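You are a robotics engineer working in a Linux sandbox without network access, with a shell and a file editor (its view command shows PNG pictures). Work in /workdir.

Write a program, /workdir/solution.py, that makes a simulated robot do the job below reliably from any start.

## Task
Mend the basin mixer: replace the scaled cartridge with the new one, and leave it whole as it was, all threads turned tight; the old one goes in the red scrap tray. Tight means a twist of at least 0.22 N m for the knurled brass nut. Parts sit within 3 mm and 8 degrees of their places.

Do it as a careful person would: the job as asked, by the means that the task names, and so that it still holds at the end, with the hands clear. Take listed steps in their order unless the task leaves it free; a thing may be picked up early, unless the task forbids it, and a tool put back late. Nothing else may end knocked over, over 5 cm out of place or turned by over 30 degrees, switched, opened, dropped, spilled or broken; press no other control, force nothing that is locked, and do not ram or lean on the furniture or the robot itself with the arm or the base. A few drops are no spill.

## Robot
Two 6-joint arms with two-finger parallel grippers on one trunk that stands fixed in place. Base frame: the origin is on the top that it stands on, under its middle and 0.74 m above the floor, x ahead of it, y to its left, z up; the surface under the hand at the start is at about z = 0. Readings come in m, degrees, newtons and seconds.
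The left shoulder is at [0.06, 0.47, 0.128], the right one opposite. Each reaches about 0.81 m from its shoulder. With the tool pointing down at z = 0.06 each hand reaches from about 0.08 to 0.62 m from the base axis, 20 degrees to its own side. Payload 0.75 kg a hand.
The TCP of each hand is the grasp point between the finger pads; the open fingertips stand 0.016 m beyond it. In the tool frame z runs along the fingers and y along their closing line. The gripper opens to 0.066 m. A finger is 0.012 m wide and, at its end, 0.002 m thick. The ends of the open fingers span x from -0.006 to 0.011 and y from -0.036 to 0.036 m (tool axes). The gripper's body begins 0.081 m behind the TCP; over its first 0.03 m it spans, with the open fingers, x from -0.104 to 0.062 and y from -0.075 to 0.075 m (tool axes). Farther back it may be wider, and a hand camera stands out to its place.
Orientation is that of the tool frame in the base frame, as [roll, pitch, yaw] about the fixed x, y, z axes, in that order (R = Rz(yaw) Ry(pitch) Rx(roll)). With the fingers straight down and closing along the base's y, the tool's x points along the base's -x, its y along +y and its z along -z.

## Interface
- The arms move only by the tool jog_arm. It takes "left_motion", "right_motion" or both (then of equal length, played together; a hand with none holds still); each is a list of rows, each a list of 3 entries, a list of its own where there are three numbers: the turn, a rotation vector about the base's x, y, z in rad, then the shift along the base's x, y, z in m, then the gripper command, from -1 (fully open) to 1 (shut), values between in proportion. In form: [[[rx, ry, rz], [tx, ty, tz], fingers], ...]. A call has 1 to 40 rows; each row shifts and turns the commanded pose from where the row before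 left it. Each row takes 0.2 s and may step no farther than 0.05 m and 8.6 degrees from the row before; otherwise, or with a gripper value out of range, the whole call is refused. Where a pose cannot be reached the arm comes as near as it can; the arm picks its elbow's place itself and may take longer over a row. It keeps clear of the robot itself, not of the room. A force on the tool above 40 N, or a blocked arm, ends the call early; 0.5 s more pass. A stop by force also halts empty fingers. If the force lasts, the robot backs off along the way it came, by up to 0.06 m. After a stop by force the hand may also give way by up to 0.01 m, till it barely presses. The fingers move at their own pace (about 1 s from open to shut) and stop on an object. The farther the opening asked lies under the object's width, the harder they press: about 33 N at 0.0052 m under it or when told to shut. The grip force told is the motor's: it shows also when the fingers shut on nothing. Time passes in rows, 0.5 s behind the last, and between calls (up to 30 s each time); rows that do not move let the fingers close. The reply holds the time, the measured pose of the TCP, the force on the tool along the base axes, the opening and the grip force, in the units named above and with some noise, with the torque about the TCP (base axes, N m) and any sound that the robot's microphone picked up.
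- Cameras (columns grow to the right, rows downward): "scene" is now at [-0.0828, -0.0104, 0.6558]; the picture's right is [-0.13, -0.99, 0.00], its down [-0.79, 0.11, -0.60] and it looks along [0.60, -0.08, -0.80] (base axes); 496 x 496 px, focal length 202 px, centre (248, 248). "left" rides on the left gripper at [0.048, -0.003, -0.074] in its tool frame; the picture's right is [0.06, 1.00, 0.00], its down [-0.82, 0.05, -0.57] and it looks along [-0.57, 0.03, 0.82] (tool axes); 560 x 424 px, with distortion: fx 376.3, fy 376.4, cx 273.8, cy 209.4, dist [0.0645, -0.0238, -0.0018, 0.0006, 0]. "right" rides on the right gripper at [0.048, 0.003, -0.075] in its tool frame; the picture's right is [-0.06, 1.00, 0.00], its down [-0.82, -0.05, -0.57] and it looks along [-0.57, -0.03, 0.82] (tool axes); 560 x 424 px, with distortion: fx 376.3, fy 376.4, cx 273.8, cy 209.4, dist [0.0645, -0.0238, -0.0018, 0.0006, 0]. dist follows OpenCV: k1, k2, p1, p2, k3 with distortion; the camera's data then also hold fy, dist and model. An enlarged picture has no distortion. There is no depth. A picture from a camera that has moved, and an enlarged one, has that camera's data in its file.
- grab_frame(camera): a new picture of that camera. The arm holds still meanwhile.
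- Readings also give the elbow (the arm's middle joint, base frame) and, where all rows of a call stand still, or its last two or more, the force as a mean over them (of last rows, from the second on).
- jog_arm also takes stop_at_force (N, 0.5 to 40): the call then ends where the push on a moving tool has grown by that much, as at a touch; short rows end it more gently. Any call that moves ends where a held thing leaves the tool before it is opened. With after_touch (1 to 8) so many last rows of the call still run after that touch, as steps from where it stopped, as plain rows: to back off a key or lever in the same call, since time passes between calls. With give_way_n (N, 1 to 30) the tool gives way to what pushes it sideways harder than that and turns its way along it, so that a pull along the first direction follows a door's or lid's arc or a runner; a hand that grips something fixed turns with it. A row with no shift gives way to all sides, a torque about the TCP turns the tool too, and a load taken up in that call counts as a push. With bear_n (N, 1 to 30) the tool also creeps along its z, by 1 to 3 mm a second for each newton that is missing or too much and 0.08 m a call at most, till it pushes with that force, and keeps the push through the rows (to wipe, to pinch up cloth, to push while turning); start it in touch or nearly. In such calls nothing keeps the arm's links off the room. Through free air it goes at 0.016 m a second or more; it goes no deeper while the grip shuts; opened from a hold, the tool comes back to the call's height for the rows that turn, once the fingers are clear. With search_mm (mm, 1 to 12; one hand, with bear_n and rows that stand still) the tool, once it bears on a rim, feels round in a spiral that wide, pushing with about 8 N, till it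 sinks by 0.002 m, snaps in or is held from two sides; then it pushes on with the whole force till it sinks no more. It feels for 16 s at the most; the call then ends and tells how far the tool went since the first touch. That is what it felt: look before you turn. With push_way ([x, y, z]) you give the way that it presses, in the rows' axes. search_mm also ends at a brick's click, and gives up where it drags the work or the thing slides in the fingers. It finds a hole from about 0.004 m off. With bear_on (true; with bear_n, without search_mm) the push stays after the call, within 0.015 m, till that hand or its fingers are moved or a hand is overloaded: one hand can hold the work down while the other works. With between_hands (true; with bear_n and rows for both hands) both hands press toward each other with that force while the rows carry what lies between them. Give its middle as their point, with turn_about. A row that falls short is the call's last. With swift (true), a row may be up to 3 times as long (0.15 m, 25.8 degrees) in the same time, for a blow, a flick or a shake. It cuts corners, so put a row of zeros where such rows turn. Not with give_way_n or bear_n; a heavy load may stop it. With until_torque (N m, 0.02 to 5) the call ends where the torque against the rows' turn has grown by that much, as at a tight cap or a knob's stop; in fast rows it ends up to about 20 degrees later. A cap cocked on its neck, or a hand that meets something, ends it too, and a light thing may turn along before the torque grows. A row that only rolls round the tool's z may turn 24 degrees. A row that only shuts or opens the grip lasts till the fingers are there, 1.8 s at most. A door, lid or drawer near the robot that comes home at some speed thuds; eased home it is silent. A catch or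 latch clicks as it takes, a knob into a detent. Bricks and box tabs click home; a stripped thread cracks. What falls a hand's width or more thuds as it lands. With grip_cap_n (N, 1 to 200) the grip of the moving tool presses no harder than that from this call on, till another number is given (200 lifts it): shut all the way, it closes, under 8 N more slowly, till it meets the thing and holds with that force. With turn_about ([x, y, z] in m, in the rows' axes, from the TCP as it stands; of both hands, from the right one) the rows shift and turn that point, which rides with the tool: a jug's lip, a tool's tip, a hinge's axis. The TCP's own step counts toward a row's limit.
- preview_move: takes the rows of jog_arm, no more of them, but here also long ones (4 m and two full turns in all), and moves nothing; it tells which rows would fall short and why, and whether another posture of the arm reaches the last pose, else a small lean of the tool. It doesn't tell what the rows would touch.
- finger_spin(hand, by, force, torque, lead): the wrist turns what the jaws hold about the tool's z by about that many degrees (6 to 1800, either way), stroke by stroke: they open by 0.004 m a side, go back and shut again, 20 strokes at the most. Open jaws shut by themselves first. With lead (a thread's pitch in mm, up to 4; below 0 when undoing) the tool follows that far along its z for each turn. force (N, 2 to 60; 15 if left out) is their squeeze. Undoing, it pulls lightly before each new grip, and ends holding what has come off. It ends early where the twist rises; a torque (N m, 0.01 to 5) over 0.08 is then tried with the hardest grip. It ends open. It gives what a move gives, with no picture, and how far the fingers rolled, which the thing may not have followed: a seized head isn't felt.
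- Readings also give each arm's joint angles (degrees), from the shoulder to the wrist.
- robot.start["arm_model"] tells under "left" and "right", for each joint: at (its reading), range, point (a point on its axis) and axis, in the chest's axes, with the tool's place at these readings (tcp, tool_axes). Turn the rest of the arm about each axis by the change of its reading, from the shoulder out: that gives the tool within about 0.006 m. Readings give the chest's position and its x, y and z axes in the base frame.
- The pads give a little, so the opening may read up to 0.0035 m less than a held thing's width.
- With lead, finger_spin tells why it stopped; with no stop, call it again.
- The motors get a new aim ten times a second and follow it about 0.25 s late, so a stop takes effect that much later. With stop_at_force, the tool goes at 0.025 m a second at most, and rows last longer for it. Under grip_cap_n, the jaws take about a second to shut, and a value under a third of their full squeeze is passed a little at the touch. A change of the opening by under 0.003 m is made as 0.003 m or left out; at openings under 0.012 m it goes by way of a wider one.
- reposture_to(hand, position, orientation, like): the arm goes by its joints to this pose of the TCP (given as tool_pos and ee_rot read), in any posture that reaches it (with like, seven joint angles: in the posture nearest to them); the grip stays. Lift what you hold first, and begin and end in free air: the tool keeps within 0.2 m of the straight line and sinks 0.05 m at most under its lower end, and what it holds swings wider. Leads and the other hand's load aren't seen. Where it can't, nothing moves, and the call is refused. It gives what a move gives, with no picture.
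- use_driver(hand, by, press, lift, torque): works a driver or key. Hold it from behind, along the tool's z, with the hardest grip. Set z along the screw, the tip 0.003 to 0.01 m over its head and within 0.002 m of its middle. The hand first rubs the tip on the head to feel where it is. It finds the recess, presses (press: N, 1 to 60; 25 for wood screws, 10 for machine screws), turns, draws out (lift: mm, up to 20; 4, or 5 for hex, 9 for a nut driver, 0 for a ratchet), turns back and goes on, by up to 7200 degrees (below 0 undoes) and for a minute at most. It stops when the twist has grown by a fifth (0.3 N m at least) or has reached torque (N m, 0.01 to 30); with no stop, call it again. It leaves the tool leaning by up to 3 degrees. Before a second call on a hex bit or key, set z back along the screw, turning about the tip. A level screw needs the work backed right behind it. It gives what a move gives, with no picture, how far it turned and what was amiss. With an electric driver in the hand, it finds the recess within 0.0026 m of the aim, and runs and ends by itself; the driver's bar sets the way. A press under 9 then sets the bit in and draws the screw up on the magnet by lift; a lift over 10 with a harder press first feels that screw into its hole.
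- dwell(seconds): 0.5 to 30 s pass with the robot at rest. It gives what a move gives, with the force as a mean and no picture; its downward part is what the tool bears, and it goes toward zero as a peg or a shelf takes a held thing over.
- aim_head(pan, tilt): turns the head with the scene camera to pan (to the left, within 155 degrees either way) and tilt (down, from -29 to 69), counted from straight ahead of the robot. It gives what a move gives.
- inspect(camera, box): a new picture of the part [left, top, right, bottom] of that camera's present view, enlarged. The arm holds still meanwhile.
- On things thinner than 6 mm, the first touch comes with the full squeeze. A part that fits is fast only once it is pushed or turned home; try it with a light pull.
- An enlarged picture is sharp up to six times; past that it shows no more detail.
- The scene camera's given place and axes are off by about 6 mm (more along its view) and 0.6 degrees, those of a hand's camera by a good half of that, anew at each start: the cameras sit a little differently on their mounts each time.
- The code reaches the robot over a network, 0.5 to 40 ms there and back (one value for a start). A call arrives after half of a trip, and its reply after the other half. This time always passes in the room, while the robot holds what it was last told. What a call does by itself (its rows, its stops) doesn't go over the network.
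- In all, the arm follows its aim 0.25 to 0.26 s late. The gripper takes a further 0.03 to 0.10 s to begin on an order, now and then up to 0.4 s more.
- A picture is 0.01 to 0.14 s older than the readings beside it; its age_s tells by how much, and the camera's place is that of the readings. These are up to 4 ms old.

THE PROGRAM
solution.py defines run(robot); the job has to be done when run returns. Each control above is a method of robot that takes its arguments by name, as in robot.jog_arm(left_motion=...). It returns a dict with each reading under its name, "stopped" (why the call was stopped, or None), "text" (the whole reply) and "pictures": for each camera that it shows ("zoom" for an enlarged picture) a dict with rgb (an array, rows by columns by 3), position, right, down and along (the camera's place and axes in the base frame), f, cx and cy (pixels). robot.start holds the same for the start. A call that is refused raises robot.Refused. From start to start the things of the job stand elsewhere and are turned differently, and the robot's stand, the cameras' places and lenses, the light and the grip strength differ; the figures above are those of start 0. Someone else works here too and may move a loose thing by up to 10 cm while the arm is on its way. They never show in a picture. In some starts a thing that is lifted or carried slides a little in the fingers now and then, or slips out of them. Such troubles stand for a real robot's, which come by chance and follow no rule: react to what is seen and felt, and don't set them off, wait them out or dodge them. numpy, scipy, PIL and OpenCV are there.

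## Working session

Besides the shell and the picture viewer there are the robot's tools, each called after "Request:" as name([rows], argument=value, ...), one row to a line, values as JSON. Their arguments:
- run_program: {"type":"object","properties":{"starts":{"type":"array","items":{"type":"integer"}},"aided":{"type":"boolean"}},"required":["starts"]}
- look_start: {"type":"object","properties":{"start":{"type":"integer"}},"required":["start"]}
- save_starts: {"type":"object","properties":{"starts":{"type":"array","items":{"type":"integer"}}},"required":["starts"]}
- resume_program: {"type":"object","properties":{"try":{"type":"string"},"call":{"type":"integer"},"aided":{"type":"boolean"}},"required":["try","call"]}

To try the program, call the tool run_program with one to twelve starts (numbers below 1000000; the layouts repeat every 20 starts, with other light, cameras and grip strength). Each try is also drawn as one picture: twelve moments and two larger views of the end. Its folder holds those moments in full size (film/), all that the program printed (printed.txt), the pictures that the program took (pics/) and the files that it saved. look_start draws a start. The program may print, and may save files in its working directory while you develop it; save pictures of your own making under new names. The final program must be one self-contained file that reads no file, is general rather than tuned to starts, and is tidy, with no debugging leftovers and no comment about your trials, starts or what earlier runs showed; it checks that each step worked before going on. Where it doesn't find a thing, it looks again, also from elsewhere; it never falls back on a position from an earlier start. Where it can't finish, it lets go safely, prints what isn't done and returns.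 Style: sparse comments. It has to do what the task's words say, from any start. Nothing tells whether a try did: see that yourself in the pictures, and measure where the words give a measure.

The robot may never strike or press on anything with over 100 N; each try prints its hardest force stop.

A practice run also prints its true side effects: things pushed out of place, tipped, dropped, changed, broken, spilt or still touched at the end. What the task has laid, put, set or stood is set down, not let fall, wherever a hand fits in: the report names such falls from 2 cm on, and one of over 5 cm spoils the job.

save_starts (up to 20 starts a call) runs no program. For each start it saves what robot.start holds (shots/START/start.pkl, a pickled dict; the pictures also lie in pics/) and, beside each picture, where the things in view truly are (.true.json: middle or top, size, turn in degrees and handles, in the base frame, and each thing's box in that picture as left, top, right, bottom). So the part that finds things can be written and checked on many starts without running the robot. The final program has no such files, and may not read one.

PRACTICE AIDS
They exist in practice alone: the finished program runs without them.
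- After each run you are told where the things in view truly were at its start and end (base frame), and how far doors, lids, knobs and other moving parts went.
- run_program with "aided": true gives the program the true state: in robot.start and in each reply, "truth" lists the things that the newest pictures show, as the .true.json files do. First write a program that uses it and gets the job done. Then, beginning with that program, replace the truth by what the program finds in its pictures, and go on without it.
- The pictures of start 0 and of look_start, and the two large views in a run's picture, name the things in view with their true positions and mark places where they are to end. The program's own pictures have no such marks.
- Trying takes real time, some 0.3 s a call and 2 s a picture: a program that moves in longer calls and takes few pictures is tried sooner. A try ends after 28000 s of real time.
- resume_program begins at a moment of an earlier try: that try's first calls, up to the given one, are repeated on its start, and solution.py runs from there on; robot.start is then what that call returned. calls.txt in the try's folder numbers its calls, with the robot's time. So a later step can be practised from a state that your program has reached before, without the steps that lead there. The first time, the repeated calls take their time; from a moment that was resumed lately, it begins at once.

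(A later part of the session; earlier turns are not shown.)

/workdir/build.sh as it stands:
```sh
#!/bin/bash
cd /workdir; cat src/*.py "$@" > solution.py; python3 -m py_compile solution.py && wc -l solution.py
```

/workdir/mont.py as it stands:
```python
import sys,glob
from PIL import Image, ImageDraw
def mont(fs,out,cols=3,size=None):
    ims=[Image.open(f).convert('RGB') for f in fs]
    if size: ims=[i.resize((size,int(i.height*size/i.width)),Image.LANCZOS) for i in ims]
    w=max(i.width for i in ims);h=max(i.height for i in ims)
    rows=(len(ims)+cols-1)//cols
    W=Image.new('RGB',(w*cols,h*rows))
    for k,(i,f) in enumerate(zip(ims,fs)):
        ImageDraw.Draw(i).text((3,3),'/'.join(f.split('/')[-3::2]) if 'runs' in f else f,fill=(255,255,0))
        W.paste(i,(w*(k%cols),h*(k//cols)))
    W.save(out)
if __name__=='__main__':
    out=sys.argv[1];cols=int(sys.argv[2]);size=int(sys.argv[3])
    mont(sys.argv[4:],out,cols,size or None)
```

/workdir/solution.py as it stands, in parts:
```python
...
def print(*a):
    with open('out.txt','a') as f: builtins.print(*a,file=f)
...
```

```bash
cd /workdir; cat src/a_geometry.py src/b_view.py
```

```text
"""Mend the basin mixer: strip it, swap the cartridge, build it up again.

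The head camera finds the things. Each arm then calibrates itself against the
fixed mixer with its own camera, which afterwards measures every part, on the
table and in the fingers. Lengths are in metres and angles in radians.
"""
from itertools import product

import cv2
import numpy as np
from numpy.linalg import inv, norm
from scipy import ndimage
from scipy.optimize import least_squares
from scipy.spatial.transform import Rotation

MM = 0.001
DEG = np.pi / 180
X, Y, Z = np.eye(3)


class Failed(Exception):
    """The job cannot go on."""


class Retry(Exception):
    """A step did not work and has to be begun again."""


# ---------------------------------------------------------------- geometry

def rot(vector):
    return cv2.Rodrigues(np.asarray(vector, float))[0]


def rotvec(matrix):
    return Rotation.from_matrix(matrix[:3, :3]).as_rotvec()


def frame(place=(0, 0, 0), turn=np.eye(3)):
    pose = np.eye(4)
    pose[:3, :3], pose[:3, 3] = turn, place
    return pose


def apply(pose, points):
    return np.asarray(points) @ pose[:3, :3].T + pose[:3, 3]


def shifted(pose, by):
    return frame(by) @ pose


def turned(pose, vector, about):
    turn = rot(vector)
    return frame(about - turn @ about, turn) @ pose


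def unit(vectors):
    return vectors / (norm(vectors, axis=-1, keepdims=True) + 1e-12)


def flat(vector):
    return np.asarray(vector) * (1, 1, 0)


def wrap(angle):
    return (angle + np.pi) % (2 * np.pi) - np.pi


def heading(vector):
    return np.arctan2(vector[1], vector[0])


def lean_of(pose):
    return np.arccos(np.clip(pose[2, 2], -1, 1))


def hand_turn(yaw, tilt=0.0):
    """Fingers down, camera looking toward yaw; tilt swings the tips that way."""
    return rot(Z * yaw) @ rot(Y * (np.pi - tilt))


def segment_gap(points, a, b):
    a, b = np.asarray(a, float), np.asarray(b, float)
    share = np.clip((points - a) @ (b - a) / ((b - a) @ (b - a)), 0, 1)
    return norm(points - a - share[..., None] * (b - a), axis=-1)


def box_gap(points, low, high):
    out = np.maximum(np.asarray(low) - points, points - np.asarray(high))
    return norm(np.maximum(out, 0), axis=-1) + np.minimum(out.max(-1), 0)


def solve(residuals, start, scale=1.0):
    return least_squares(residuals, start, loss="soft_l1", f_scale=scale, max_nfev=25, xtol=1e-4, ftol=1e-4).x


# ---------------------------------------------------------------- pictures

BLOCK = np.array([50, 60, 18]) * MM
BLOCK_ROUNDING = 2.5 * MM
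DOTS = np.array([[4.5, 0, 27.2], [-4.5, 0, 27.2]]) * MM
DOT_RADIUS = 3 * MM
LEVER_SEAT = 153 * MM
TIP = np.array([3, 0, 16]) * MM


class View:
    """An undistorted picture, in colours relative to the table's grey."""

    def __init__(self, picture, pose, grey=None):
        self.pose, self.f = pose, picture["f"]
        self.centre = np.array([picture["cx"], picture["cy"]]) - 0.5
        rgb = cv2.GaussianBlur(picture["rgb"].astype(np.float32), (0, 0), 0.8)
        self.size = np.array(rgb.shape[1::-1])
        self.grey = self.table_grey(rgb) if grey is None else grey
        self.rgb = rgb / self.grey
        self.light = self.rgb.mean(2)

    def table_grey(self, rgb):
        grid = np.stack(np.meshgrid(*(np.arange(0, n, 4) for n in self.size)), -1).reshape(-1, 2)
        ground = self.on_level(grid, 0)
        colours = rgb[grid[:, 1], grid[:, 0]]
        near = box_gap(ground, (0, -0.4, -1), (0.42, 0.4, 1)) < 0
        plain = (colours.min(1) > 0.6 * colours.max(1)) & (colours.mean(1) > 35)
        colours = colours[near & plain] if (near & plain).sum() > 100 else colours
        light = colours.mean(1)
        return np.median(colours[light > 0.6 * np.percentile(light, 75)], 0)

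    def project(self, points, pose=None):
        local = apply(inv(self.pose if pose is None else pose), points)
        return self.centre + self.f * local[..., :2] / np.maximum(local[..., 2:], 1e-3)

    def on_level(self, pixels, height):
        ray = (np.asarray(pixels, float) - self.centre) / self.f @ self.pose[:3, :2].T + self.pose[:3, 2]
        return self.pose[:3, 3] + ray * (height - self.pose[2, 3]) / np.minimum(ray[..., 2:], -1e-3)

    def scale_at(self, point):
        return self.f / apply(inv(self.pose), point)[2]

    def shows(self, pixels, margin=3):
        return ((pixels > margin) & (pixels < self.size - 1 - margin)).all(-1)

    def trace(self, points, tangents):
        """Pixels and normals of a contour."""
        pixels = self.project(points)
        way = unit(self.project(points + tangents * 0.1 * MM) - pixels)
        return pixels, way[:, ::-1] * (1, -1)


def hue(rgb, name):
    r, g, b = np.moveaxis(rgb / (rgb.sum(-1, keepdims=True) + 0.05), -1, 0)
    lit = rgb.sum(-1) > 0.6
    if name == "red":
        return lit & (r - g > 0.1) & (g - b < 0.45 * (r - g))
    if name == "blue":
        return lit & (b - r > 0.11)
    if name == "warm":
        return lit & (r - b > 0.09) & (g - b > 0.4 * (r - g))
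    return (abs(r - b) < 0.065) & (abs(r - g) < 0.05) & (rgb.sum(-1) > 1.25)


def blobs(mask, least):
    """Pixel lists of the connected regions, the largest first."""
    count, labels, stats, _ = cv2.connectedComponentsWithStats(mask.astype(np.uint8))
    order = sorted(range(1, count), key=lambda i: -stats[i, 4])
    return [np.argwhere(labels == i)[:, ::-1] for i in order if stats[i, 4] >= least]


def hull_mask(pixels, size):
    mask = np.zeros(size[::-1], np.uint8)
    cv2.fillConvexPoly(mask, cv2.convexHull(np.clip(np.round(pixels), -9999, 9999).astype(np.int32)), 1)
    return mask > 0


def sample(image, pixels):
    pixels = pixels.astype(np.float32)
    return cv2.remap(image, pixels[..., 0], pixels[..., 1], cv2.INTER_LINEAR)


def step_edges(view, pixels, normals, reach, sides):
    """Where the inside colour gives way to the outside one along each normal."""
    steps = np.arange(-reach - 5, reach + 6.0)
    lines = pixels[:, None] + normals[:, None] * steps[:, None]
    inner, outer, level = sides(sample(view.rgb, lines))
    inner &= view.shows(lines, 0)
    offsets = np.full(len(pixels), np.nan)
    for i, row in enumerate(level):
        places = [k for k in range(5, len(steps) - 5) if inner[i, k - 5:k - 2].all() and outer[i, k + 3:k + 6].all()]
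        if places:
            nearest = min(places, key=lambda k: abs(steps[k]))
            k = max((k for k in places if abs(k - nearest) < 6), key=lambda k: row[k - 1] - row[k + 1])
            high, low = row[k - 4:k - 2].mean(), row[k + 3:k + 5].mean()
            offsets[i] = steps[k] - 2.5 + np.clip((row[k - 2:k + 3] - low) / (high - low + 1e-6), -0.1, 1.1).sum()
    return pixels + normals * offsets[:, None], np.isfinite(offsets)


def wood_sides(rgb):
    return hue(rgb, "warm"), hue(rgb, "grey"), rgb[..., 0] - rgb[..., 2]


def finger_sides(rgb):
    light = rgb.mean(-1)
    return light < 0.52, light > 0.62, -light


def find_dots(view, near, reach):
    """Pixels of the lever's red and blue dot, or None."""
    scale, middle = view.scale_at(near), view.project(near)
    area = np.pi * (DOT_RADIUS * scale) ** 2 * abs(unit(near - view.pose[:3, 3])[2])
    spots = [[b for b in blobs(hue(view.rgb, name), area / 3) if norm(b.mean(0) - middle) < reach * scale]
             for name in ("red", "blue")]

    def misfit(pair):
        span = norm(pair[0].mean(0) - pair[1].mean(0)) + 1e-6
        size = np.sqrt(len(pair[0]) * len(pair[1])) / area
        spread = [np.sqrt(b.var(0).sum() * 2 * np.pi / len(b)) for b in pair]
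        return (abs(np.log(len(pair[0]) / len(pair[1]))) + abs(np.log(size)) / 2 + 2 * np.log(spread).sum()
                + 2 * abs(np.log(span / (norm(DOTS[0] - DOTS[1]) * scale * np.sqrt(size)))))

    pair = min(product(*spots), key=misfit, default=None)
    if pair is None or misfit(pair) > 1.6:
        return None
    found = []
    for blob, level in zip(pair, (view.rgb @ (1, -1, 0), view.rgb @ (-1, 0, 1))):
        core = hull_mask(blob, view.size)
        patch = ndimage.binary_dilation(core, iterations=2)
        low = np.median(level[ndimage.binary_dilation(patch) & ~patch])
        weight = np.clip(2 * (level - low) / (np.median(level[core]) - low) - 0.5, 0, 1) * patch
        found.append(ndimage.center_of_mass(weight)[::-1])
    return np.array(found)


def tap_gap(points, top=0.18):
    """Distance from the mixer's column and spout, in the mixer's frame."""
    column = np.maximum(norm(points[..., :2], axis=-1) - 0.028, points[..., 2] - top)
    return np.minimum(column, segment_gap(points, (0, 0, 0.082), (0, 0.105, 0.092)) - 0.018)


def block_outline(eye):
    """Points and tangents of the wooden block's outline where the tap does not hide it."""
    points, tangents = [], []
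    centre = Z * BLOCK[2]
    for (i, j, k), si, sj in product(((0, 1, 2), (0, 2, 1), (1, 2, 0)), (-1, 1), (-1, 1)):
        if (si * (eye - centre)[i] > BLOCK[i]) != (sj * (eye - centre)[j] > BLOCK[j]):
            for share in np.linspace(-0.9, 0.9, int(BLOCK[k] * 450)):
                offset = np.zeros(3)
                offset[[i, j, k]] = si, sj, share
                offset *= BLOCK - BLOCK_ROUNDING
                out = unit(np.cross(np.eye(3)[k], centre + offset - eye))
                side = np.sign(out @ offset)
                points.append(centre + offset + out * side * BLOCK_ROUNDING)
                tangents.append(np.eye(3)[k] * side)
    points, tangents = np.array(points), np.array(tangents)
    sight = points[:, None] + unit(eye - points)[:, None] * np.arange(0, 0.3, 0.004)[:, None]
    handle = segment_gap(sight, (0, 0, 0.172), (0, 0.088, 0.172)) - 0.011
    seen = np.minimum(tap_gap(sight), handle).min(1) > 2 * MM
    return points[seen], tangents[seen]


def align_view(view, outline, sides, reaches, spread, marks=None):
    """Correct the view's pose so that a known outline (and marks) fit the picture."""
    first, x = view.pose, np.zeros(6)

    def pose(x):
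        return first @ frame(x[:3] * spread[0], rot(x[3:] * spread[1]))

    def fixed(x):
        return x if marks is None else np.r_[x, np.repeat(view.project(marks[0], pose(x)) - marks[1], 6) * 3]

    if marks is not None:
        x = solve(fixed, x, 1e3)
        view.pose = pose(x)
    for reach in reaches:
        points, tangents = outline(view.pose[:3, 3])
        pixels, normals = view.trace(points, tangents)
        edges, found = step_edges(view, pixels, normals, reach, sides)
        if found.sum() < 20:
            return False
        points, edges, normals = points[found], edges[found], normals[found]

        def misses(x):
            return ((view.project(points, pose(x)) - edges) * normals).sum(1)

        x = solve(lambda x: np.r_[misses(x) * 3, fixed(x)], x, max(1, reach / 5))
        view.pose = pose(x)
    good = normals[abs(misses(x)) < 0.8]
    return len(good) > 0.7 * len(normals) and np.linalg.eigvalsh(good.T @ good)[0] > 4


def sight_mixer(view):
    """Correct a view given in the mixer's frame by the block and the lever's dots."""
    marks = DOTS + Z * LEVER_SEAT
    dots = find_dots(view, marks.mean(0), 0.06)
    return dots is not None and align_view(view, block_outline, wood_sides, (40, 25, 12, 5, 3),
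                                           (20 * MM, 5 * DEG), (marks, dots))


def sight_fingers(view, width):
    """Correct a view given in the tool's frame by the outline of the open fingertips."""
    corners = np.array([[8.5, 5.7, -14], [5, 1.4, 0], [5, 0, 0], [-5, 0, 0], [-7.5, 0, -14]]) * MM
    points, tangents = [], []
    for side, (k, count) in product((-1, 1), ((0, 10), (2, 8), (3, 10))):
        a, b = (corners[k:k + 2] + TIP + Y * width / 2) * (1, side, 1)
        points += list(a + (b - a) * np.linspace(0.12, 0.88, count)[:, None])
        tangents += [unit(a - b) * side] * count
    outline = np.array(points), np.array(tangents)
    return align_view(view, lambda eye: outline, finger_sides, (50, 40, 20, 8, 3), (5 * MM, 0.3 * DEG))
```

```bash
cd /workdir; cat src/d_arm.py dev/harness.py dev/e9.py dev/lg.py
```

```text
# ---------------------------------------------------------------- robot

OPEN, SHUT = -1.0, 1.0
FULL_WIDTH = 66 * MM
JOINT_LOW = np.array([-170, -85, 13, -110, 12, -168]) * DEG
JOINT_HIGH = np.array([170, 80, 160, 110, 124, 168]) * DEG


class Rig:
    """The robot's controls, its newest readings and the head camera."""

    def __init__(self, robot):
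        self.robot, self.state = robot, robot.start
        self.lenses = dict(robot.start["pictures"])
        self.greys = {}
        self.head = None

    def call(self, control, **arguments):
        reply = getattr(self.robot, control)(**arguments)
        if "clock" in reply and "left_tool_pos" in reply:
            self.state = reply
        return reply

    def aim_head(self, pan, tilt):
        self.call("aim_head", pan=pan, tilt=tilt)
        self.lenses["scene"] = self.call("grab_frame", camera="scene")["pictures"]["scene"]
        self.head = camera_pose(self.lenses["scene"])
        view = View(self.lenses["scene"], self.head)
        self.greys["scene"] = view.grey
        return view

    def zoom(self, camera, pose, point=None, span=None):
        """A picture about span wide around the point, or the camera's whole view."""
        lens = self.lenses[camera]
        size = np.array(lens["rgb"].shape[1::-1])
        middle = half = size / 2
        if point is not None:
            local = apply(inv(pose), point)
            half = size * np.clip(lens["f"] * span / local[2] / size[1], 1 / 6, 1) / 2
            middle = np.clip((lens["cx"], lens["cy"]) + lens["f"] * local[:2] / local[2], half, size - half)
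        box = [int(round(v)) for v in (*(middle - half), *(middle + half))]
        view = View(self.call("inspect", camera=camera, box=box)["pictures"]["zoom"], pose, self.greys.get(camera))
        self.greys[camera] = view.grey
        return view

    def look(self, point=None, span=None):
        return self.zoom("scene", self.head, point, span)


def camera_pose(picture):
    u, _, vt = np.linalg.svd(np.c_[picture["right"], picture["down"], picture["along"]])
    return frame(picture["position"], u @ vt)


class Arm:
    """One arm; its poses are true ones, the readings corrected by a fitted error model."""

    def __init__(self, rig, side):
        self.rig, self.side = rig, side
        model = rig.robot.start["arm_model"][side]
        points = np.array(model["point"] + [model["tcp"]])
        self.shoulder = points[1] + Z * rig.state["chest position"][2]
        self.links = norm(np.diff(points[[1, 3, 5, 7]], axis=0), axis=1)
        self.errors = np.zeros(13)
        self.mount = inv(self.reading) @ camera_pose(rig.lenses[side])
        self.grip = OPEN
        self.calibrated = False

    def read(self, name):
        return np.array(self.rig.state[f"{self.side}_{name}"])

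    @property
    def reading(self):
        return frame(self.read("tool_pos"), Rotation.from_euler("xyz", self.read("ee_rot") * DEG).as_matrix())

    @property
    def pose(self):
        return self.corrected(self.reading, self.errors)

    @property
    def width(self):
        return float(self.read("gripper_width"))

    @property
    def push(self):
        return float(self.read("wrist_force")[2])

    def joints(self, pose):
        upper, fore, hand = self.links
        wrist = apply(pose, -Z * hand) - self.shoulder
        bend = np.arccos(np.clip((wrist @ wrist - upper ** 2 - fore ** 2) / (2 * upper * fore), -1, 1))
        lift = np.arctan2(norm(wrist[:2]), wrist[2]) - np.arctan2(fore * np.sin(bend), upper + fore * np.cos(bend))
        rest = (rot(Z * heading(wrist)) @ rot(Y * (lift + bend))).T @ pose[:3, :3]
        return np.array([heading(wrist), lift, bend, heading(rest[:, 2]), lean_of(rest),
                         np.arctan2(rest[2, 1], -rest[2, 0])])

    def chain(self, joints):
        """The tool's pose, and each joint's place and axis."""
        turn, place, places, axes = np.eye(3), self.shoulder, [], []
        lengths = (0, self.links[0], 0, self.links[1], 0, self.links[2])
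        for axis, angle, length in zip((Z, Y, Y, Z, Y, Z), joints, lengths):
            places.append(place)
            axes.append(turn @ axis)
            turn = turn @ rot(axis * angle)
            place = place + turn[:, 2] * length
        return frame(place, turn), np.array(places), np.array(axes)

    def joint_errors(self, joints, errors):
        """Each joint's offset, and its sag under the weight beyond it."""
        tool, places, axes = self.chain(joints)
        loads = ((2, 7.0, places[2]), (4, 9.0, places[4]), (6, 4.0, tool[:3, 3]))
        torques = [sum(weight * np.cross(Z, at - places[j]) @ axes[j] for last, weight, at in loads if j < last)
                   for j in range(1, 5)]
        return errors[:6] + np.r_[0, errors[6:10] * torques, 0]

    def corrected(self, reading, errors):
        joints = self.joints(reading)
        return shifted(self.chain(joints + self.joint_errors(joints, errors))[0], errors[10:])

    def motor_joints(self, pose):
        joints = self.joints(shifted(pose, -self.errors[10:]))
        return joints - self.joint_errors(joints - self.errors[:6], self.errors)

    def reaches(self, pose, margin=0.0):
        joints = self.joints(shifted(pose, -self.errors[10:]))
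        motors = wrap(joints - self.errors[:6])
        return joints[2] > JOINT_LOW[2] and ((motors > JOINT_LOW + margin) & (motors < JOINT_HIGH - margin)).all()

    def leaned(self, pose):
        """The pose, leaned away from the shoulder as far as it takes to reach its place."""
        axis = unit(np.cross(pose[:3, 3] - self.shoulder, Z))
        for lean in np.arange(0, 70) * DEG:
            option = turned(pose, axis * lean, pose[:3, 3])
            joints = self.joints(shifted(option, -self.errors[10:]))
            if joints[2] > JOINT_LOW[2] and joints[4] - self.errors[4] < JOINT_HIGH[4]:
                break
        return option

    def send(self, steps, **options):
        rows = [[[float(v) for v in turn], [float(v) for v in shift], self.grip] for turn, shift in steps]
        for first in range(0, len(rows), 40):
            reply = self.rig.call("jog_arm", **{f"{self.side}_motion": rows[first:first + 40]}, **options)
            if reply["stopped"]:
                return False
        return True

    def nudge(self, shift=np.zeros(3), turn=np.zeros(3), rows=1, **options):
        return self.send([(turn / rows, shift / rows)] * rows, **options)

    def set_grip(self, grip):
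        self.grip = float(np.clip(grip, OPEN, SHUT))
        return self.nudge(rows=2)

    def path(self, waypoints, stride=0.02):
        """Poses along straight legs, eased at both ends, the wrist turning within its range."""
        poses = [waypoints[0]]
        for a, b in zip(waypoints, waypoints[1:]):
            start, end = self.joints(self.leaned(a)), self.joints(self.leaned(b))
            start[5], end[5] = wrap(np.array([start[5], end[5]]) - self.errors[5]) + self.errors[5]
            shift = b[:3, 3] - a[:3, 3]
            swing = abs(end - start)[[0, 3, 5]].sum() + norm(b[:3, 2] - a[:3, 2]) * 1.2
            count = int(np.ceil(np.pi / 2 * max(norm(shift) / stride, swing / (7.5 * DEG), 0.1)))
            for share in (1 - np.cos(np.linspace(0, np.pi, count + 1)[1:])) / 2:
                tool = self.chain(start + share * (end - start))[0]
                aim = unit(a[:3, 2] + share * (b[:3, 2] - a[:3, 2]))
                axis = np.cross(tool[:3, 2], aim)
                turn = rot(unit(axis) * np.arctan2(norm(axis), tool[:3, 2] @ aim)) @ tool[:3, :3]
                poses.append(self.leaned(frame(a[:3, 3] + share * shift, turn)))
        return poses[1:]

    def follow(self, poses, **options):
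        aims = [self.reading] + [self.chain(self.motor_joints(pose))[0] for pose in poses]
        steps = []
        for a, b in zip(aims, aims[1:]):
            turn, shift = rotvec(b @ inv(a)), b[:3, 3] - a[:3, 3]
            count = int(max(norm(turn) / (8.3 * DEG), norm(shift) / 0.045)) + 1
            steps += [(turn / count, shift / count)] * count
        return self.send(steps, **options)

    def move(self, pose, stride=0.02, **options):
        return self.follow(self.path([self.pose, pose], stride), **options)

    def look(self, point=None, span=None):
        self.nudge()
        return self.rig.zoom(self.side, self.pose @ self.mount, point, span)

    def fit_errors(self, sightings, tips, nominal):
        """Fit the error model to true camera poses and to the fingertips' place in the camera."""
        spread = np.r_[np.array([1.5, 1.5, 1.5, 3, 3, 5, 0.15, 0.25, 1, 1]) * DEG, np.array([10, 10, 1]) * MM,
                       np.full(3, 5 * MM), np.full(3, 0.4 * DEG)]

        def residuals(x):
            values = x * spread
            mount = nominal @ frame(values[13:16], rot(values[16:]))
            parts = [x]
            for reading, camera in sightings:
                miss = inv(camera) @ self.corrected(reading, values[:13]) @ mount
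                parts += [(apply(miss, Z * 0.15) - Z * 0.15) / (np.array([0.15, 0.15, 0.4]) * MM),
                          cv2.Rodrigues(miss[:3, :3])[0].ravel() / (0.08 * DEG)]
            if tips:
                parts.append((apply(mount, np.median(tips, 0)) - TIP) / (0.15 * MM))
            return np.concatenate(parts)

        x = solve(residuals, solve(residuals, np.zeros(19), 1e3), 2.0)
        values = x * spread
        self.errors, self.mount = values[:13], nominal @ frame(values[13:16], rot(values[16:]))
        return np.median(abs(residuals(x)[19:]))




# ================= DEV HARNESS
import pickle, builtins, time, traceback, os
np.set_printoptions(precision=4, suppress=True, linewidth=200)
def dbg(*a):
    with open('out.txt','a') as f: builtins.print(f'[{Logged.n}]',*a,file=f)
class Logged:
    n=0; log=[]; cur=None
    def __init__(s,robot):
        s._r=robot; s.start=robot.start; s.Refused=robot.Refused; Logged.cur=s
        Logged.log.append((0,'start',{},s.pack(robot.start)))
    def pack(s,r):
        q=dict(r); q['pictures']={c:dict(p,rgb=cv2.imencode('.png',p['rgb'])[1]) for c,p in r.get('pictures',{}).items()}
        return q
    def __getattr__(s,name):
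        def f(**kw):
            r=getattr(s._r,name)(**kw); Logged.n+=1
            Logged.log.append((Logged.n,name,kw,s.pack(r)))
            if r.get('stopped') and 'as much as was asked' not in r['stopped']: dbg('STOP',r['stopped'][:140])
            if 'heard' in r: dbg('HEARD',r['heard'])
            return r
        return f
_zoom=Rig.zoom
def zoom(s,camera,pose,*a,**k):
    v=_zoom(s,camera,pose,*a,**k); Logged.log[-1][3]['pose']=pose.copy(); Logged.log[-1][3]['grey']=v.grey; v.n=Logged.n
    return v
Rig.zoom=zoom
def logged(fn):
    def run(robot):
        t=time.process_time(); w=time.time()
        try: fn(Logged(robot))
        except Exception: dbg(traceback.format_exc()); builtins.print('EXC',traceback.format_exc()[-300:])
        dbg('cpu',round(time.process_time()-t,1),'wall',round(time.time()-w))
        pickle.dump(Logged.log,open('log.pkl','wb'))
    return run
@logged
def run(robot):
    rig=Rig(robot); arms=[Arm(rig,s) for s in('left','right')]
    for a in arms:
        a.move(frame(a.shoulder*(1,1,0)+(.22,0,.3),hand_turn(0)),0.04)
    v=rig.aim_head(0,60); Logged.log[-1][3]['pose']=v.pose
    m=np.array([t for t in robot.start['truth'] if t['name']=='chrome cover'][0]['centre'])*(1,1,0)
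    rig.look(np.array([.3,0,0]),1.0)
    rig.look(m+Z*.08,.25)
    for a in arms:
        az=heading(m-a.shoulder)
        for yaw,back,z,tilt in [(0,.07,.25,0),(0,.16,.26,20),(45,.06,.23,0),(90,.06,.235,0),(45,.12,.22,22),(-45,.12,.22,22),(-45,.06,.23,0),(-90,.06,.235,0),(-135,.06,.235,0),(0,.02,.225,-12),(0,.09,.33,-8),(0,.2,.25,32),(30,.2,.25,32),(-30,.2,.25,32),(0,.25,.33,28)]:
            y=az+yaw*DEG; T=frame(m+rot(Z*y)@(-back,0,z),hand_turn(y,tilt*DEG))
            if a.reaches(T,2*DEG):
                a.move(T,.04); dbg(a.side,yaw,back,(a.pose-T)[:3,3]*1e3,rotvec(a.pose@inv(T))/DEG); a.look(apply(a.pose,Z*.025),.09)
        a.move(frame(a.shoulder*(1,1,0)+(.22,0,.3),hand_turn(0)),0.04)
import pickle,sys,glob,numpy as np
d=sys.argv[1]; a=int(sys.argv[2]) if len(sys.argv)>2 else 0; z=int(sys.argv[3]) if len(sys.argv)>3 else 10**9
h=sys.argv[4] if len(sys.argv)>4 else 'left'
L=pickle.load(open(d+'/log.pkl','rb'))
for n,name,kw,r in L:
    if a<=n<=z:
        if 'clock' not in r: print(n,name,kw); continue
        k={a:b for a,b in kw.items() if 'motion' not in a}
        if h+'_motion' in kw:
            m=kw[h+'_motion']; k['d']=(np.sum([x[1] for x in m],0)*1e3).round(1).tolist(); k['w']=np.degrees(np.sum([x[0] for x in m],0)).round(1).tolist(); k['g']=round(m[-1][2],2); k['n']=len(m)
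        extra=[l for l in r['text'].split('\n') if not l.startswith(('clock','left_','right_','chest','head','left joints','right joints','stops so'))]
        print(n,name[:4],' '.join(f'{a}={b}' for a,b in k.items()).replace(', ',','),'|',str([r[h+'_tool_pos'],r[h+'_ee_rot'],r[h+'_wrist_force'],r[h+'_wrist_torque'][2],r[h+'_gripper_width'],r[h+'_grasp_force']]).replace(' ',''),r['stopped'] or '',extra or '')
```

```bash
cd /workdir; chmod +x build.sh; ./build.sh dev/harness.py dev/e9.py; tail -5 solution.py; python3 -c "
import pickle
s=pickle.load(open('shots/0/start.pkl','rb')); print(s.keys()); print(s['arm_model'])
"; cat shots/0/pics/*scene*.true.json | head -80; ls shots/0 shots/0/pics
```

```text
571 solution.py
        for yaw,back,z,tilt in [(0,.07,.25,0),(0,.16,.26,20),(45,.06,.23,0),(90,.06,.235,0),(45,.12,.22,22),(-45,.12,.22,22),(-45,.06,.23,0),(-90,.06,.235,0),(-135,.06,.235,0),(0,.02,.225,-12),(0,.09,.33,-8),(0,.2,.25,32),(30,.2,.25,32),(-30,.2,.25,32),(0,.25,.33,28)]:
            y=az+yaw*DEG; T=frame(m+rot(Z*y)@(-back,0,z),hand_turn(y,tilt*DEG))
            if a.reaches(T,2*DEG):
                a.move(T,.04); dbg(a.side,yaw,back,(a.pose-T)[:3,3]*1e3,rotvec(a.pose@inv(T))/DEG); a.look(apply(a.pose,Z*.025),.09)
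        a.move(frame(a.shoulder*(1,1,0)+(.22,0,.3),hand_turn(0)),0.04)
dict_keys(['stopped', 'text', 'clock', 'left_tool_pos', 'left_ee_rot', 'left_wrist_force', 'left_wrist_torque', 'left_gripper_width', 'left_grasp_force', 'left_joint angles', 'left_elbow', 'right_tool_pos', 'right_ee_rot', 'right_wrist_force', 'right_wrist_torque', 'right_gripper_width', 'right_grasp_force', 'right_joint angles', 'right_elbow', 'chest position', 'chest axes', 'head pan, tilt', 'pictures', 'arm_model'])
{'left': {'at': [49.26, 0.53, 0.01, 74.96, 0.17, 105.38, 49.06], 'range': [[-175.0, 175.0], [-104.0, 70.0], [0.0, 0.0], [2.0, 178.0], [-175.0, 175.0], [-105.0, 126.0], [-175.0, 175.0]], 'point': [[0.06, 0.47, -0.048], [0.06, 0.47, 0.0], [0.06, 0.47, 0.0], [0.1007, 0.4228, 0.2995], [0.2271, 0.2761, 0.3496], [0.2902, 0.2027, 0.3746], [0.289, 0.2038, 0.2699]], 'axis': [[0.0, 0.0, -1.0], [0.7576, 0.6527, 0.0], [0.0, 0.0, 0.0], [0.7576, 0.6527, 0.0], [-0.6319, 0.7335, -0.2505], [0.7581, 0.6521, -0.0028], [0.0121, -0.0097, 0.9999]], 'slides': [False, False, False, False, False, False, False], 'tcp': [0.2879, 0.2047, 0.1749], 'tool_axes': [[-0.9999, 0.0033, 0.0113], [0.0034, 0.9999, 0.0097], [-0.0113, 0.0097, -0.9999]]}, 'right': {'at': [0.03, -19.12, 0.0, 90.84, 0.03, 108.97, 0.01], 'range': [[-175.0, 175.0], [-104.0, 70.0], [0.0, 0.0], [2.0, 178.0], [-175.0, 175.0], [-105.0, 126.0], [-175.0, 175.0]], 'point': [[0.06, -0.47, -0.048], [0.06, -0.47, 0.0], [0.06, -0.47, 0.0], [0.018, -0.47, 0.303], [0.2079, -0.4699, 0.3657], [0.3029, -0.4699, 0.3971], [0.3016, -0.4698, 0.2923]], 'axis': [[0.0, 0.0, 1.0], [-0.0005, 1.0, 0.0], [0.0, 0.0, 0.0], [-0.0005, 1.0, 0.0], [0.9496, 0.0005, 0.3136], [-0.0007, 1.0, 0.0004], [-0.0121, 0.0004, -0.9999]], 'slides': [False, False, False, False, False, False, False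], 'tcp': [0.3005, -0.4698, 0.1973], 'tool_axes': [[-0.9999, 0.0004, 0.0113], [0.0004, 1.0, 0.0004], [-0.0113, 0.0004, -0.9999]]}}
{"time_s": 0.0, "things": [{"name": "new cartridge", "centre": [0.222, 0.197, 0.035], "size": [0.035, 0.035, 0.07], "yaw": 33.0, "tilt": 0, "foot_top_z": [0.0, 0.07], "box": [165, 291, 179, 305]}, {"name": "chrome cover", "centre": [0.305, 0.1, 0.138], "size": [0.054, 0.054, 0.028], "yaw": -90.0, "tilt": 0, "foot_top_z": [0.124, 0.152], "box": [186, 247, 204, 264]}, {"name": "mixer lever", "centre": [0.305, 0.135, 0.167], "size": [0.107, 0.038, 0.027], "yaw": -90.0, "tilt": 0, "foot_top_z": [0.153, 0.18], "box": [162, 242, 200, 257]}, {"name": "red scrap tray", "top": [0.325, -0.084, 0.004], "size": [0.124, 0.094], "yaw": 122.0}, {"name": "mixer leaflet", "centre": [0.592, 0.207, 0.133], "size": [0.42, 0.193, 0.265], "yaw": -75.0, "tilt": 0, "foot_top_z": [0.0, 0.265], "box": [92, 150, 230, 253]}, {"name": "red scrap tray", "centre": [0.325, -0.084, 0.014], "size": [0.13, 0.1, 0.028], "yaw": 122.0, "tilt": 0, "foot_top_z": [0.0, 0.028], "box": [230, 246, 272, 283]}]}shots/0:
pics
start.pkl

shots/0/pics:
000_left.json
000_left.png
000_left.true.json
000_right.json
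000_right.png
000_right.true.json
000_scene.json
000_scene.png
000_scene.true.json
```

Request:
run_program(starts=[0,14,28,50,71], aided=true)

```text
start 0: the program ran to its end; ended at 163 s after 78 calls; force stops 0; side effects: none; picture: runs/013_start0/film.png
truly, at the start (base frame, m): new cartridge middle [0.222, 0.197, 0.035], turned 33.0 degrees; chrome cover middle [0.305, 0.1, 0.138], turned -90.0 degrees; mixer lever middle [0.305, 0.135, 0.167], turned -90.0 degrees; red scrap tray top [0.325, -0.084, 0.004], turned 122.0 degrees; mixer leaflet middle [0.592, 0.207, 0.133], turned -75.0 degrees; red scrap tray middle [0.325, -0.084, 0.014], turned 122.0 degrees
truly, at the end (base frame, m): new cartridge middle [0.222, 0.197, 0.035], turned 33.0 degrees; chrome cover middle [0.305, 0.1, 0.138], turned -90.0 degrees; mixer lever middle [0.305, 0.135, 0.167], turned -90.0 degrees; red scrap tray top [0.325, -0.084, 0.004], turned 122.0 degrees

start 14: the program ran to its end; ended at 156 s after 72 calls; force stops 0; side effects: none; picture: runs/013_start14/film.png
truly, at the start (base frame, m): new cartridge middle [0.416, -0.12, 0.035], turned 13.0 degrees; chrome cover middle [0.305, 0.0, 0.138], turned -90.0 degrees; mixer lever middle [0.305, 0.034, 0.167], turned -90.0 degrees; red scrap tray top [0.277, -0.188, 0.004], turned -106.0 degrees; red scrap tray middle [0.277, -0.188, 0.014], turned -106.0 degrees; mixer leaflet middle [0.609, -0.002, 0.133], turned -87.0 degrees
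truly, at the end (base frame, m): new cartridge middle [0.416, -0.12, 0.035], turned 13.0 degrees; chrome cover middle [0.305, 0.0, 0.138], turned -90.0 degrees; mixer lever middle [0.305, 0.034, 0.167], turned -90.0 degrees; red scrap tray top [0.277, -0.188, 0.004], turned -106.0 degrees; red scrap tray middle [0.277, -0.188, 0.014], turned -106.0 degrees

start 28: the program ran to its end; ended at 168 s after 77 calls; force stops 0; side effects: none; picture: runs/013_start28/film.png
truly, at the start (base frame, m): new cartridge middle [0.133, 0.015, 0.035], turned -48.0 degrees; chrome cover middle [0.155, 0.15, 0.138], turned -90.0 degrees; mixer lever middle [0.155, 0.185, 0.167], turned -90.0 degrees; red scrap tray top [0.198, -0.118, 0.004], turned -80.0 degrees; mixer leaflet middle [0.472, 0.07, 0.133], turned -84.0 degrees
truly, at the end (base frame, m): new cartridge middle [0.133, 0.015, 0.035], turned -48.0 degrees; chrome cover middle [0.155, 0.15, 0.138], turned -90.0 degrees; mixer lever middle [0.155, 0.185, 0.167], turned -90.0 degrees; red scrap tray top [0.198, -0.118, 0.004], turned -80.0 degrees

start 50: the program ran to its end; ended at 169 s after 79 calls; force stops 0; side effects: none; picture: runs/013_start50/film.png
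truly, at the start (base frame, m): new cartridge middle [0.324, 0.224, 0.035], turned -108.0 degrees; chrome cover middle [0.255, 0.15, 0.138], turned -90.0 degrees; mixer lever middle [0.255, 0.185, 0.167], turned -90.0 degrees; red scrap tray top [0.354, 0.002, 0.004], turned -115.0 degrees
truly, at the end (base frame, m): new cartridge middle [0.324, 0.224, 0.035], turned -108.0 degrees; chrome cover middle [0.255, 0.15, 0.138], turned -90.0 degrees; mixer lever middle [0.255, 0.185, 0.167], turned -90.0 degrees; red scrap tray top [0.354, 0.002, 0.004], turned -115.0 degrees

start 71: the program ran to its end; ended at 149 s after 71 calls; force stops 0; side effects: none; picture: runs/013_start71/film.png
truly, at the start (base frame, m): new cartridge middle [0.21, -0.139, 0.035], turned -61.0 degrees; chrome cover middle [0.305, 0.15, 0.138], turned -90.0 degrees; mixer lever middle [0.305, 0.184, 0.167], turned -90.0 degrees; red scrap tray top [0.474, -0.111, 0.004], turned -64.0 degrees; red scrap tray middle [0.474, -0.111, 0.014], turned -64.0 degrees; mixer leaflet middle [0.63, 0.25, 0.133], turned -76.0 degrees
truly, at the end (base frame, m): new cartridge middle [0.21, -0.139, 0.035], turned -61.0 degrees; chrome cover middle [0.305, 0.15, 0.138], turned -90.0 degrees; mixer lever middle [0.305, 0.184, 0.167], turned -90.0 degrees; red scrap tray top [0.474, -0.111, 0.004], turned -64.0 degrees
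```

```bash
cd /workdir; cat runs/013_start0/out.txt; ls runs/013_start0/pics | head -50; python3 mont.py /tmp/m.png 6 320 $(ls runs/013_start0/pics/*.png | head -36)
```

```text
[7] left 0 0.07 [-3.1532  3.0354 -2.5   ] [0.1383 0.333  0.4895]
[10] left 0 0.16 [ 2.5356 -3.3047  2.1   ] [ 0.2705 -0.0471 -0.2429]
[13] left 45 0.06 [-0.8022  3.7492 -2.9   ] [ 0.5265 -0.9234 -0.0061]
[16] left 90 0.06 [-0.0732 -0.4742 -0.9   ] [ 0.6926 -0.5003  0.1911]
[19] left 45 0.12 [-0.1044 -3.5015 -2.2   ] [0.3304 1.1574 0.0255]
[23] left -45 0.12 [-1.8015  3.3044  2.3   ] [ 0.3797  1.9097 -0.2977]
[26] left -45 0.06 [ 0.5492  0.5022 -0.2   ] [-0.3509  0.2772 -0.5117]
[29] left -90 0.06 [-0.6268 -0.3258 -0.6   ] [-0.3047  0.6381  0.2884]
[32] left -135 0.06 [0.4022 0.4508 0.5   ] [-0.2718  0.6679 -0.1089]
[35] left 0 0.02 [ 3.3419 -4.1756 -6.2   ] [ 2.4621  0.8075 -0.3714]
[38] left 0 0.09 [ 0.6888 -1.9402  0.    ] [0.4167 0.2764 0.089 ]
[41] left 0 0.2 [-2.2805  3.4441  8.5   ] [-1.1687 -0.7708 -0.211 ]
[44] left 30 0.2 [-0.596   3.4949 -1.5   ] [ 0.5602 -0.3949 -0.1865]
[48] left -30 0.2 [-2.2519 -2.1246 -2.4   ] [0.0847 1.5388 0.6377]
[51] left 0 0.25 [ 2.6243 -1.6449 -1.    ] [ 0.6246 -0.2272 -0.7312]
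[55] right 0 0.16 [-0.6173 -1.8036 -5.3   ] [-0.2317  0.7178 -0.538 ]
[58] right 45 0.12 [-1.149   2.9643 -1.3   ] [0.1064 0.5414 0.3477]
[62] right -45 0.12 [ 2.4643 -0.651  -0.6   ] [-1.6692 -0.5739  0.2489]
[65] right 0 0.2 [-1.3217  3.6455 -2.5   ] [-0.1085  1.2536  0.1424]
[68] right 30 0.2 [-1.0755 -3.5825  2.9   ] [ 0.411   0.8127 -0.0605]
[72] right -30 0.2 [ 1.57   -0.6609 -0.3   ] [-1.0923 -1.0825  0.1026]
[75] right 0 0.25 [-1.5771  4.9819 -6.    ] [-0.9926  0.725  -0.6027]
[78] cpu 1.6 wall 85
000_left.json
000_left.png
000_right.json
000_right.png
000_scene.json
000_scene.png
005_scene.json
005_scene.png
006_zoom.json
006_zoom.png
007_zoom.json
007_zoom.png
010_zoom.json
010_zoom.png
014_zoom.json
014_zoom.png
018_zoom.json
018_zoom.png
021_zoom.json
021_zoom.png
025_zoom.json
025_zoom.png
030_zoom.json
030_zoom.png
034_zoom.json
034_zoom.png
037_zoom.json
037_zoom.png
041_zoom.json
041_zoom.png
045_zoom.json
045_zoom.png
048_zoom.json
048_zoom.png
052_zoom.json
052_zoom.png
056_zoom.json
056_zoom.png
062_zoom.json
062_zoom.png
066_zoom.json
066_zoom.png
071_zoom.json
071_zoom.png
075_zoom.json
075_zoom.png
080_zoom.json
080_zoom.png
084_zoom.json
084_zoom.png
```

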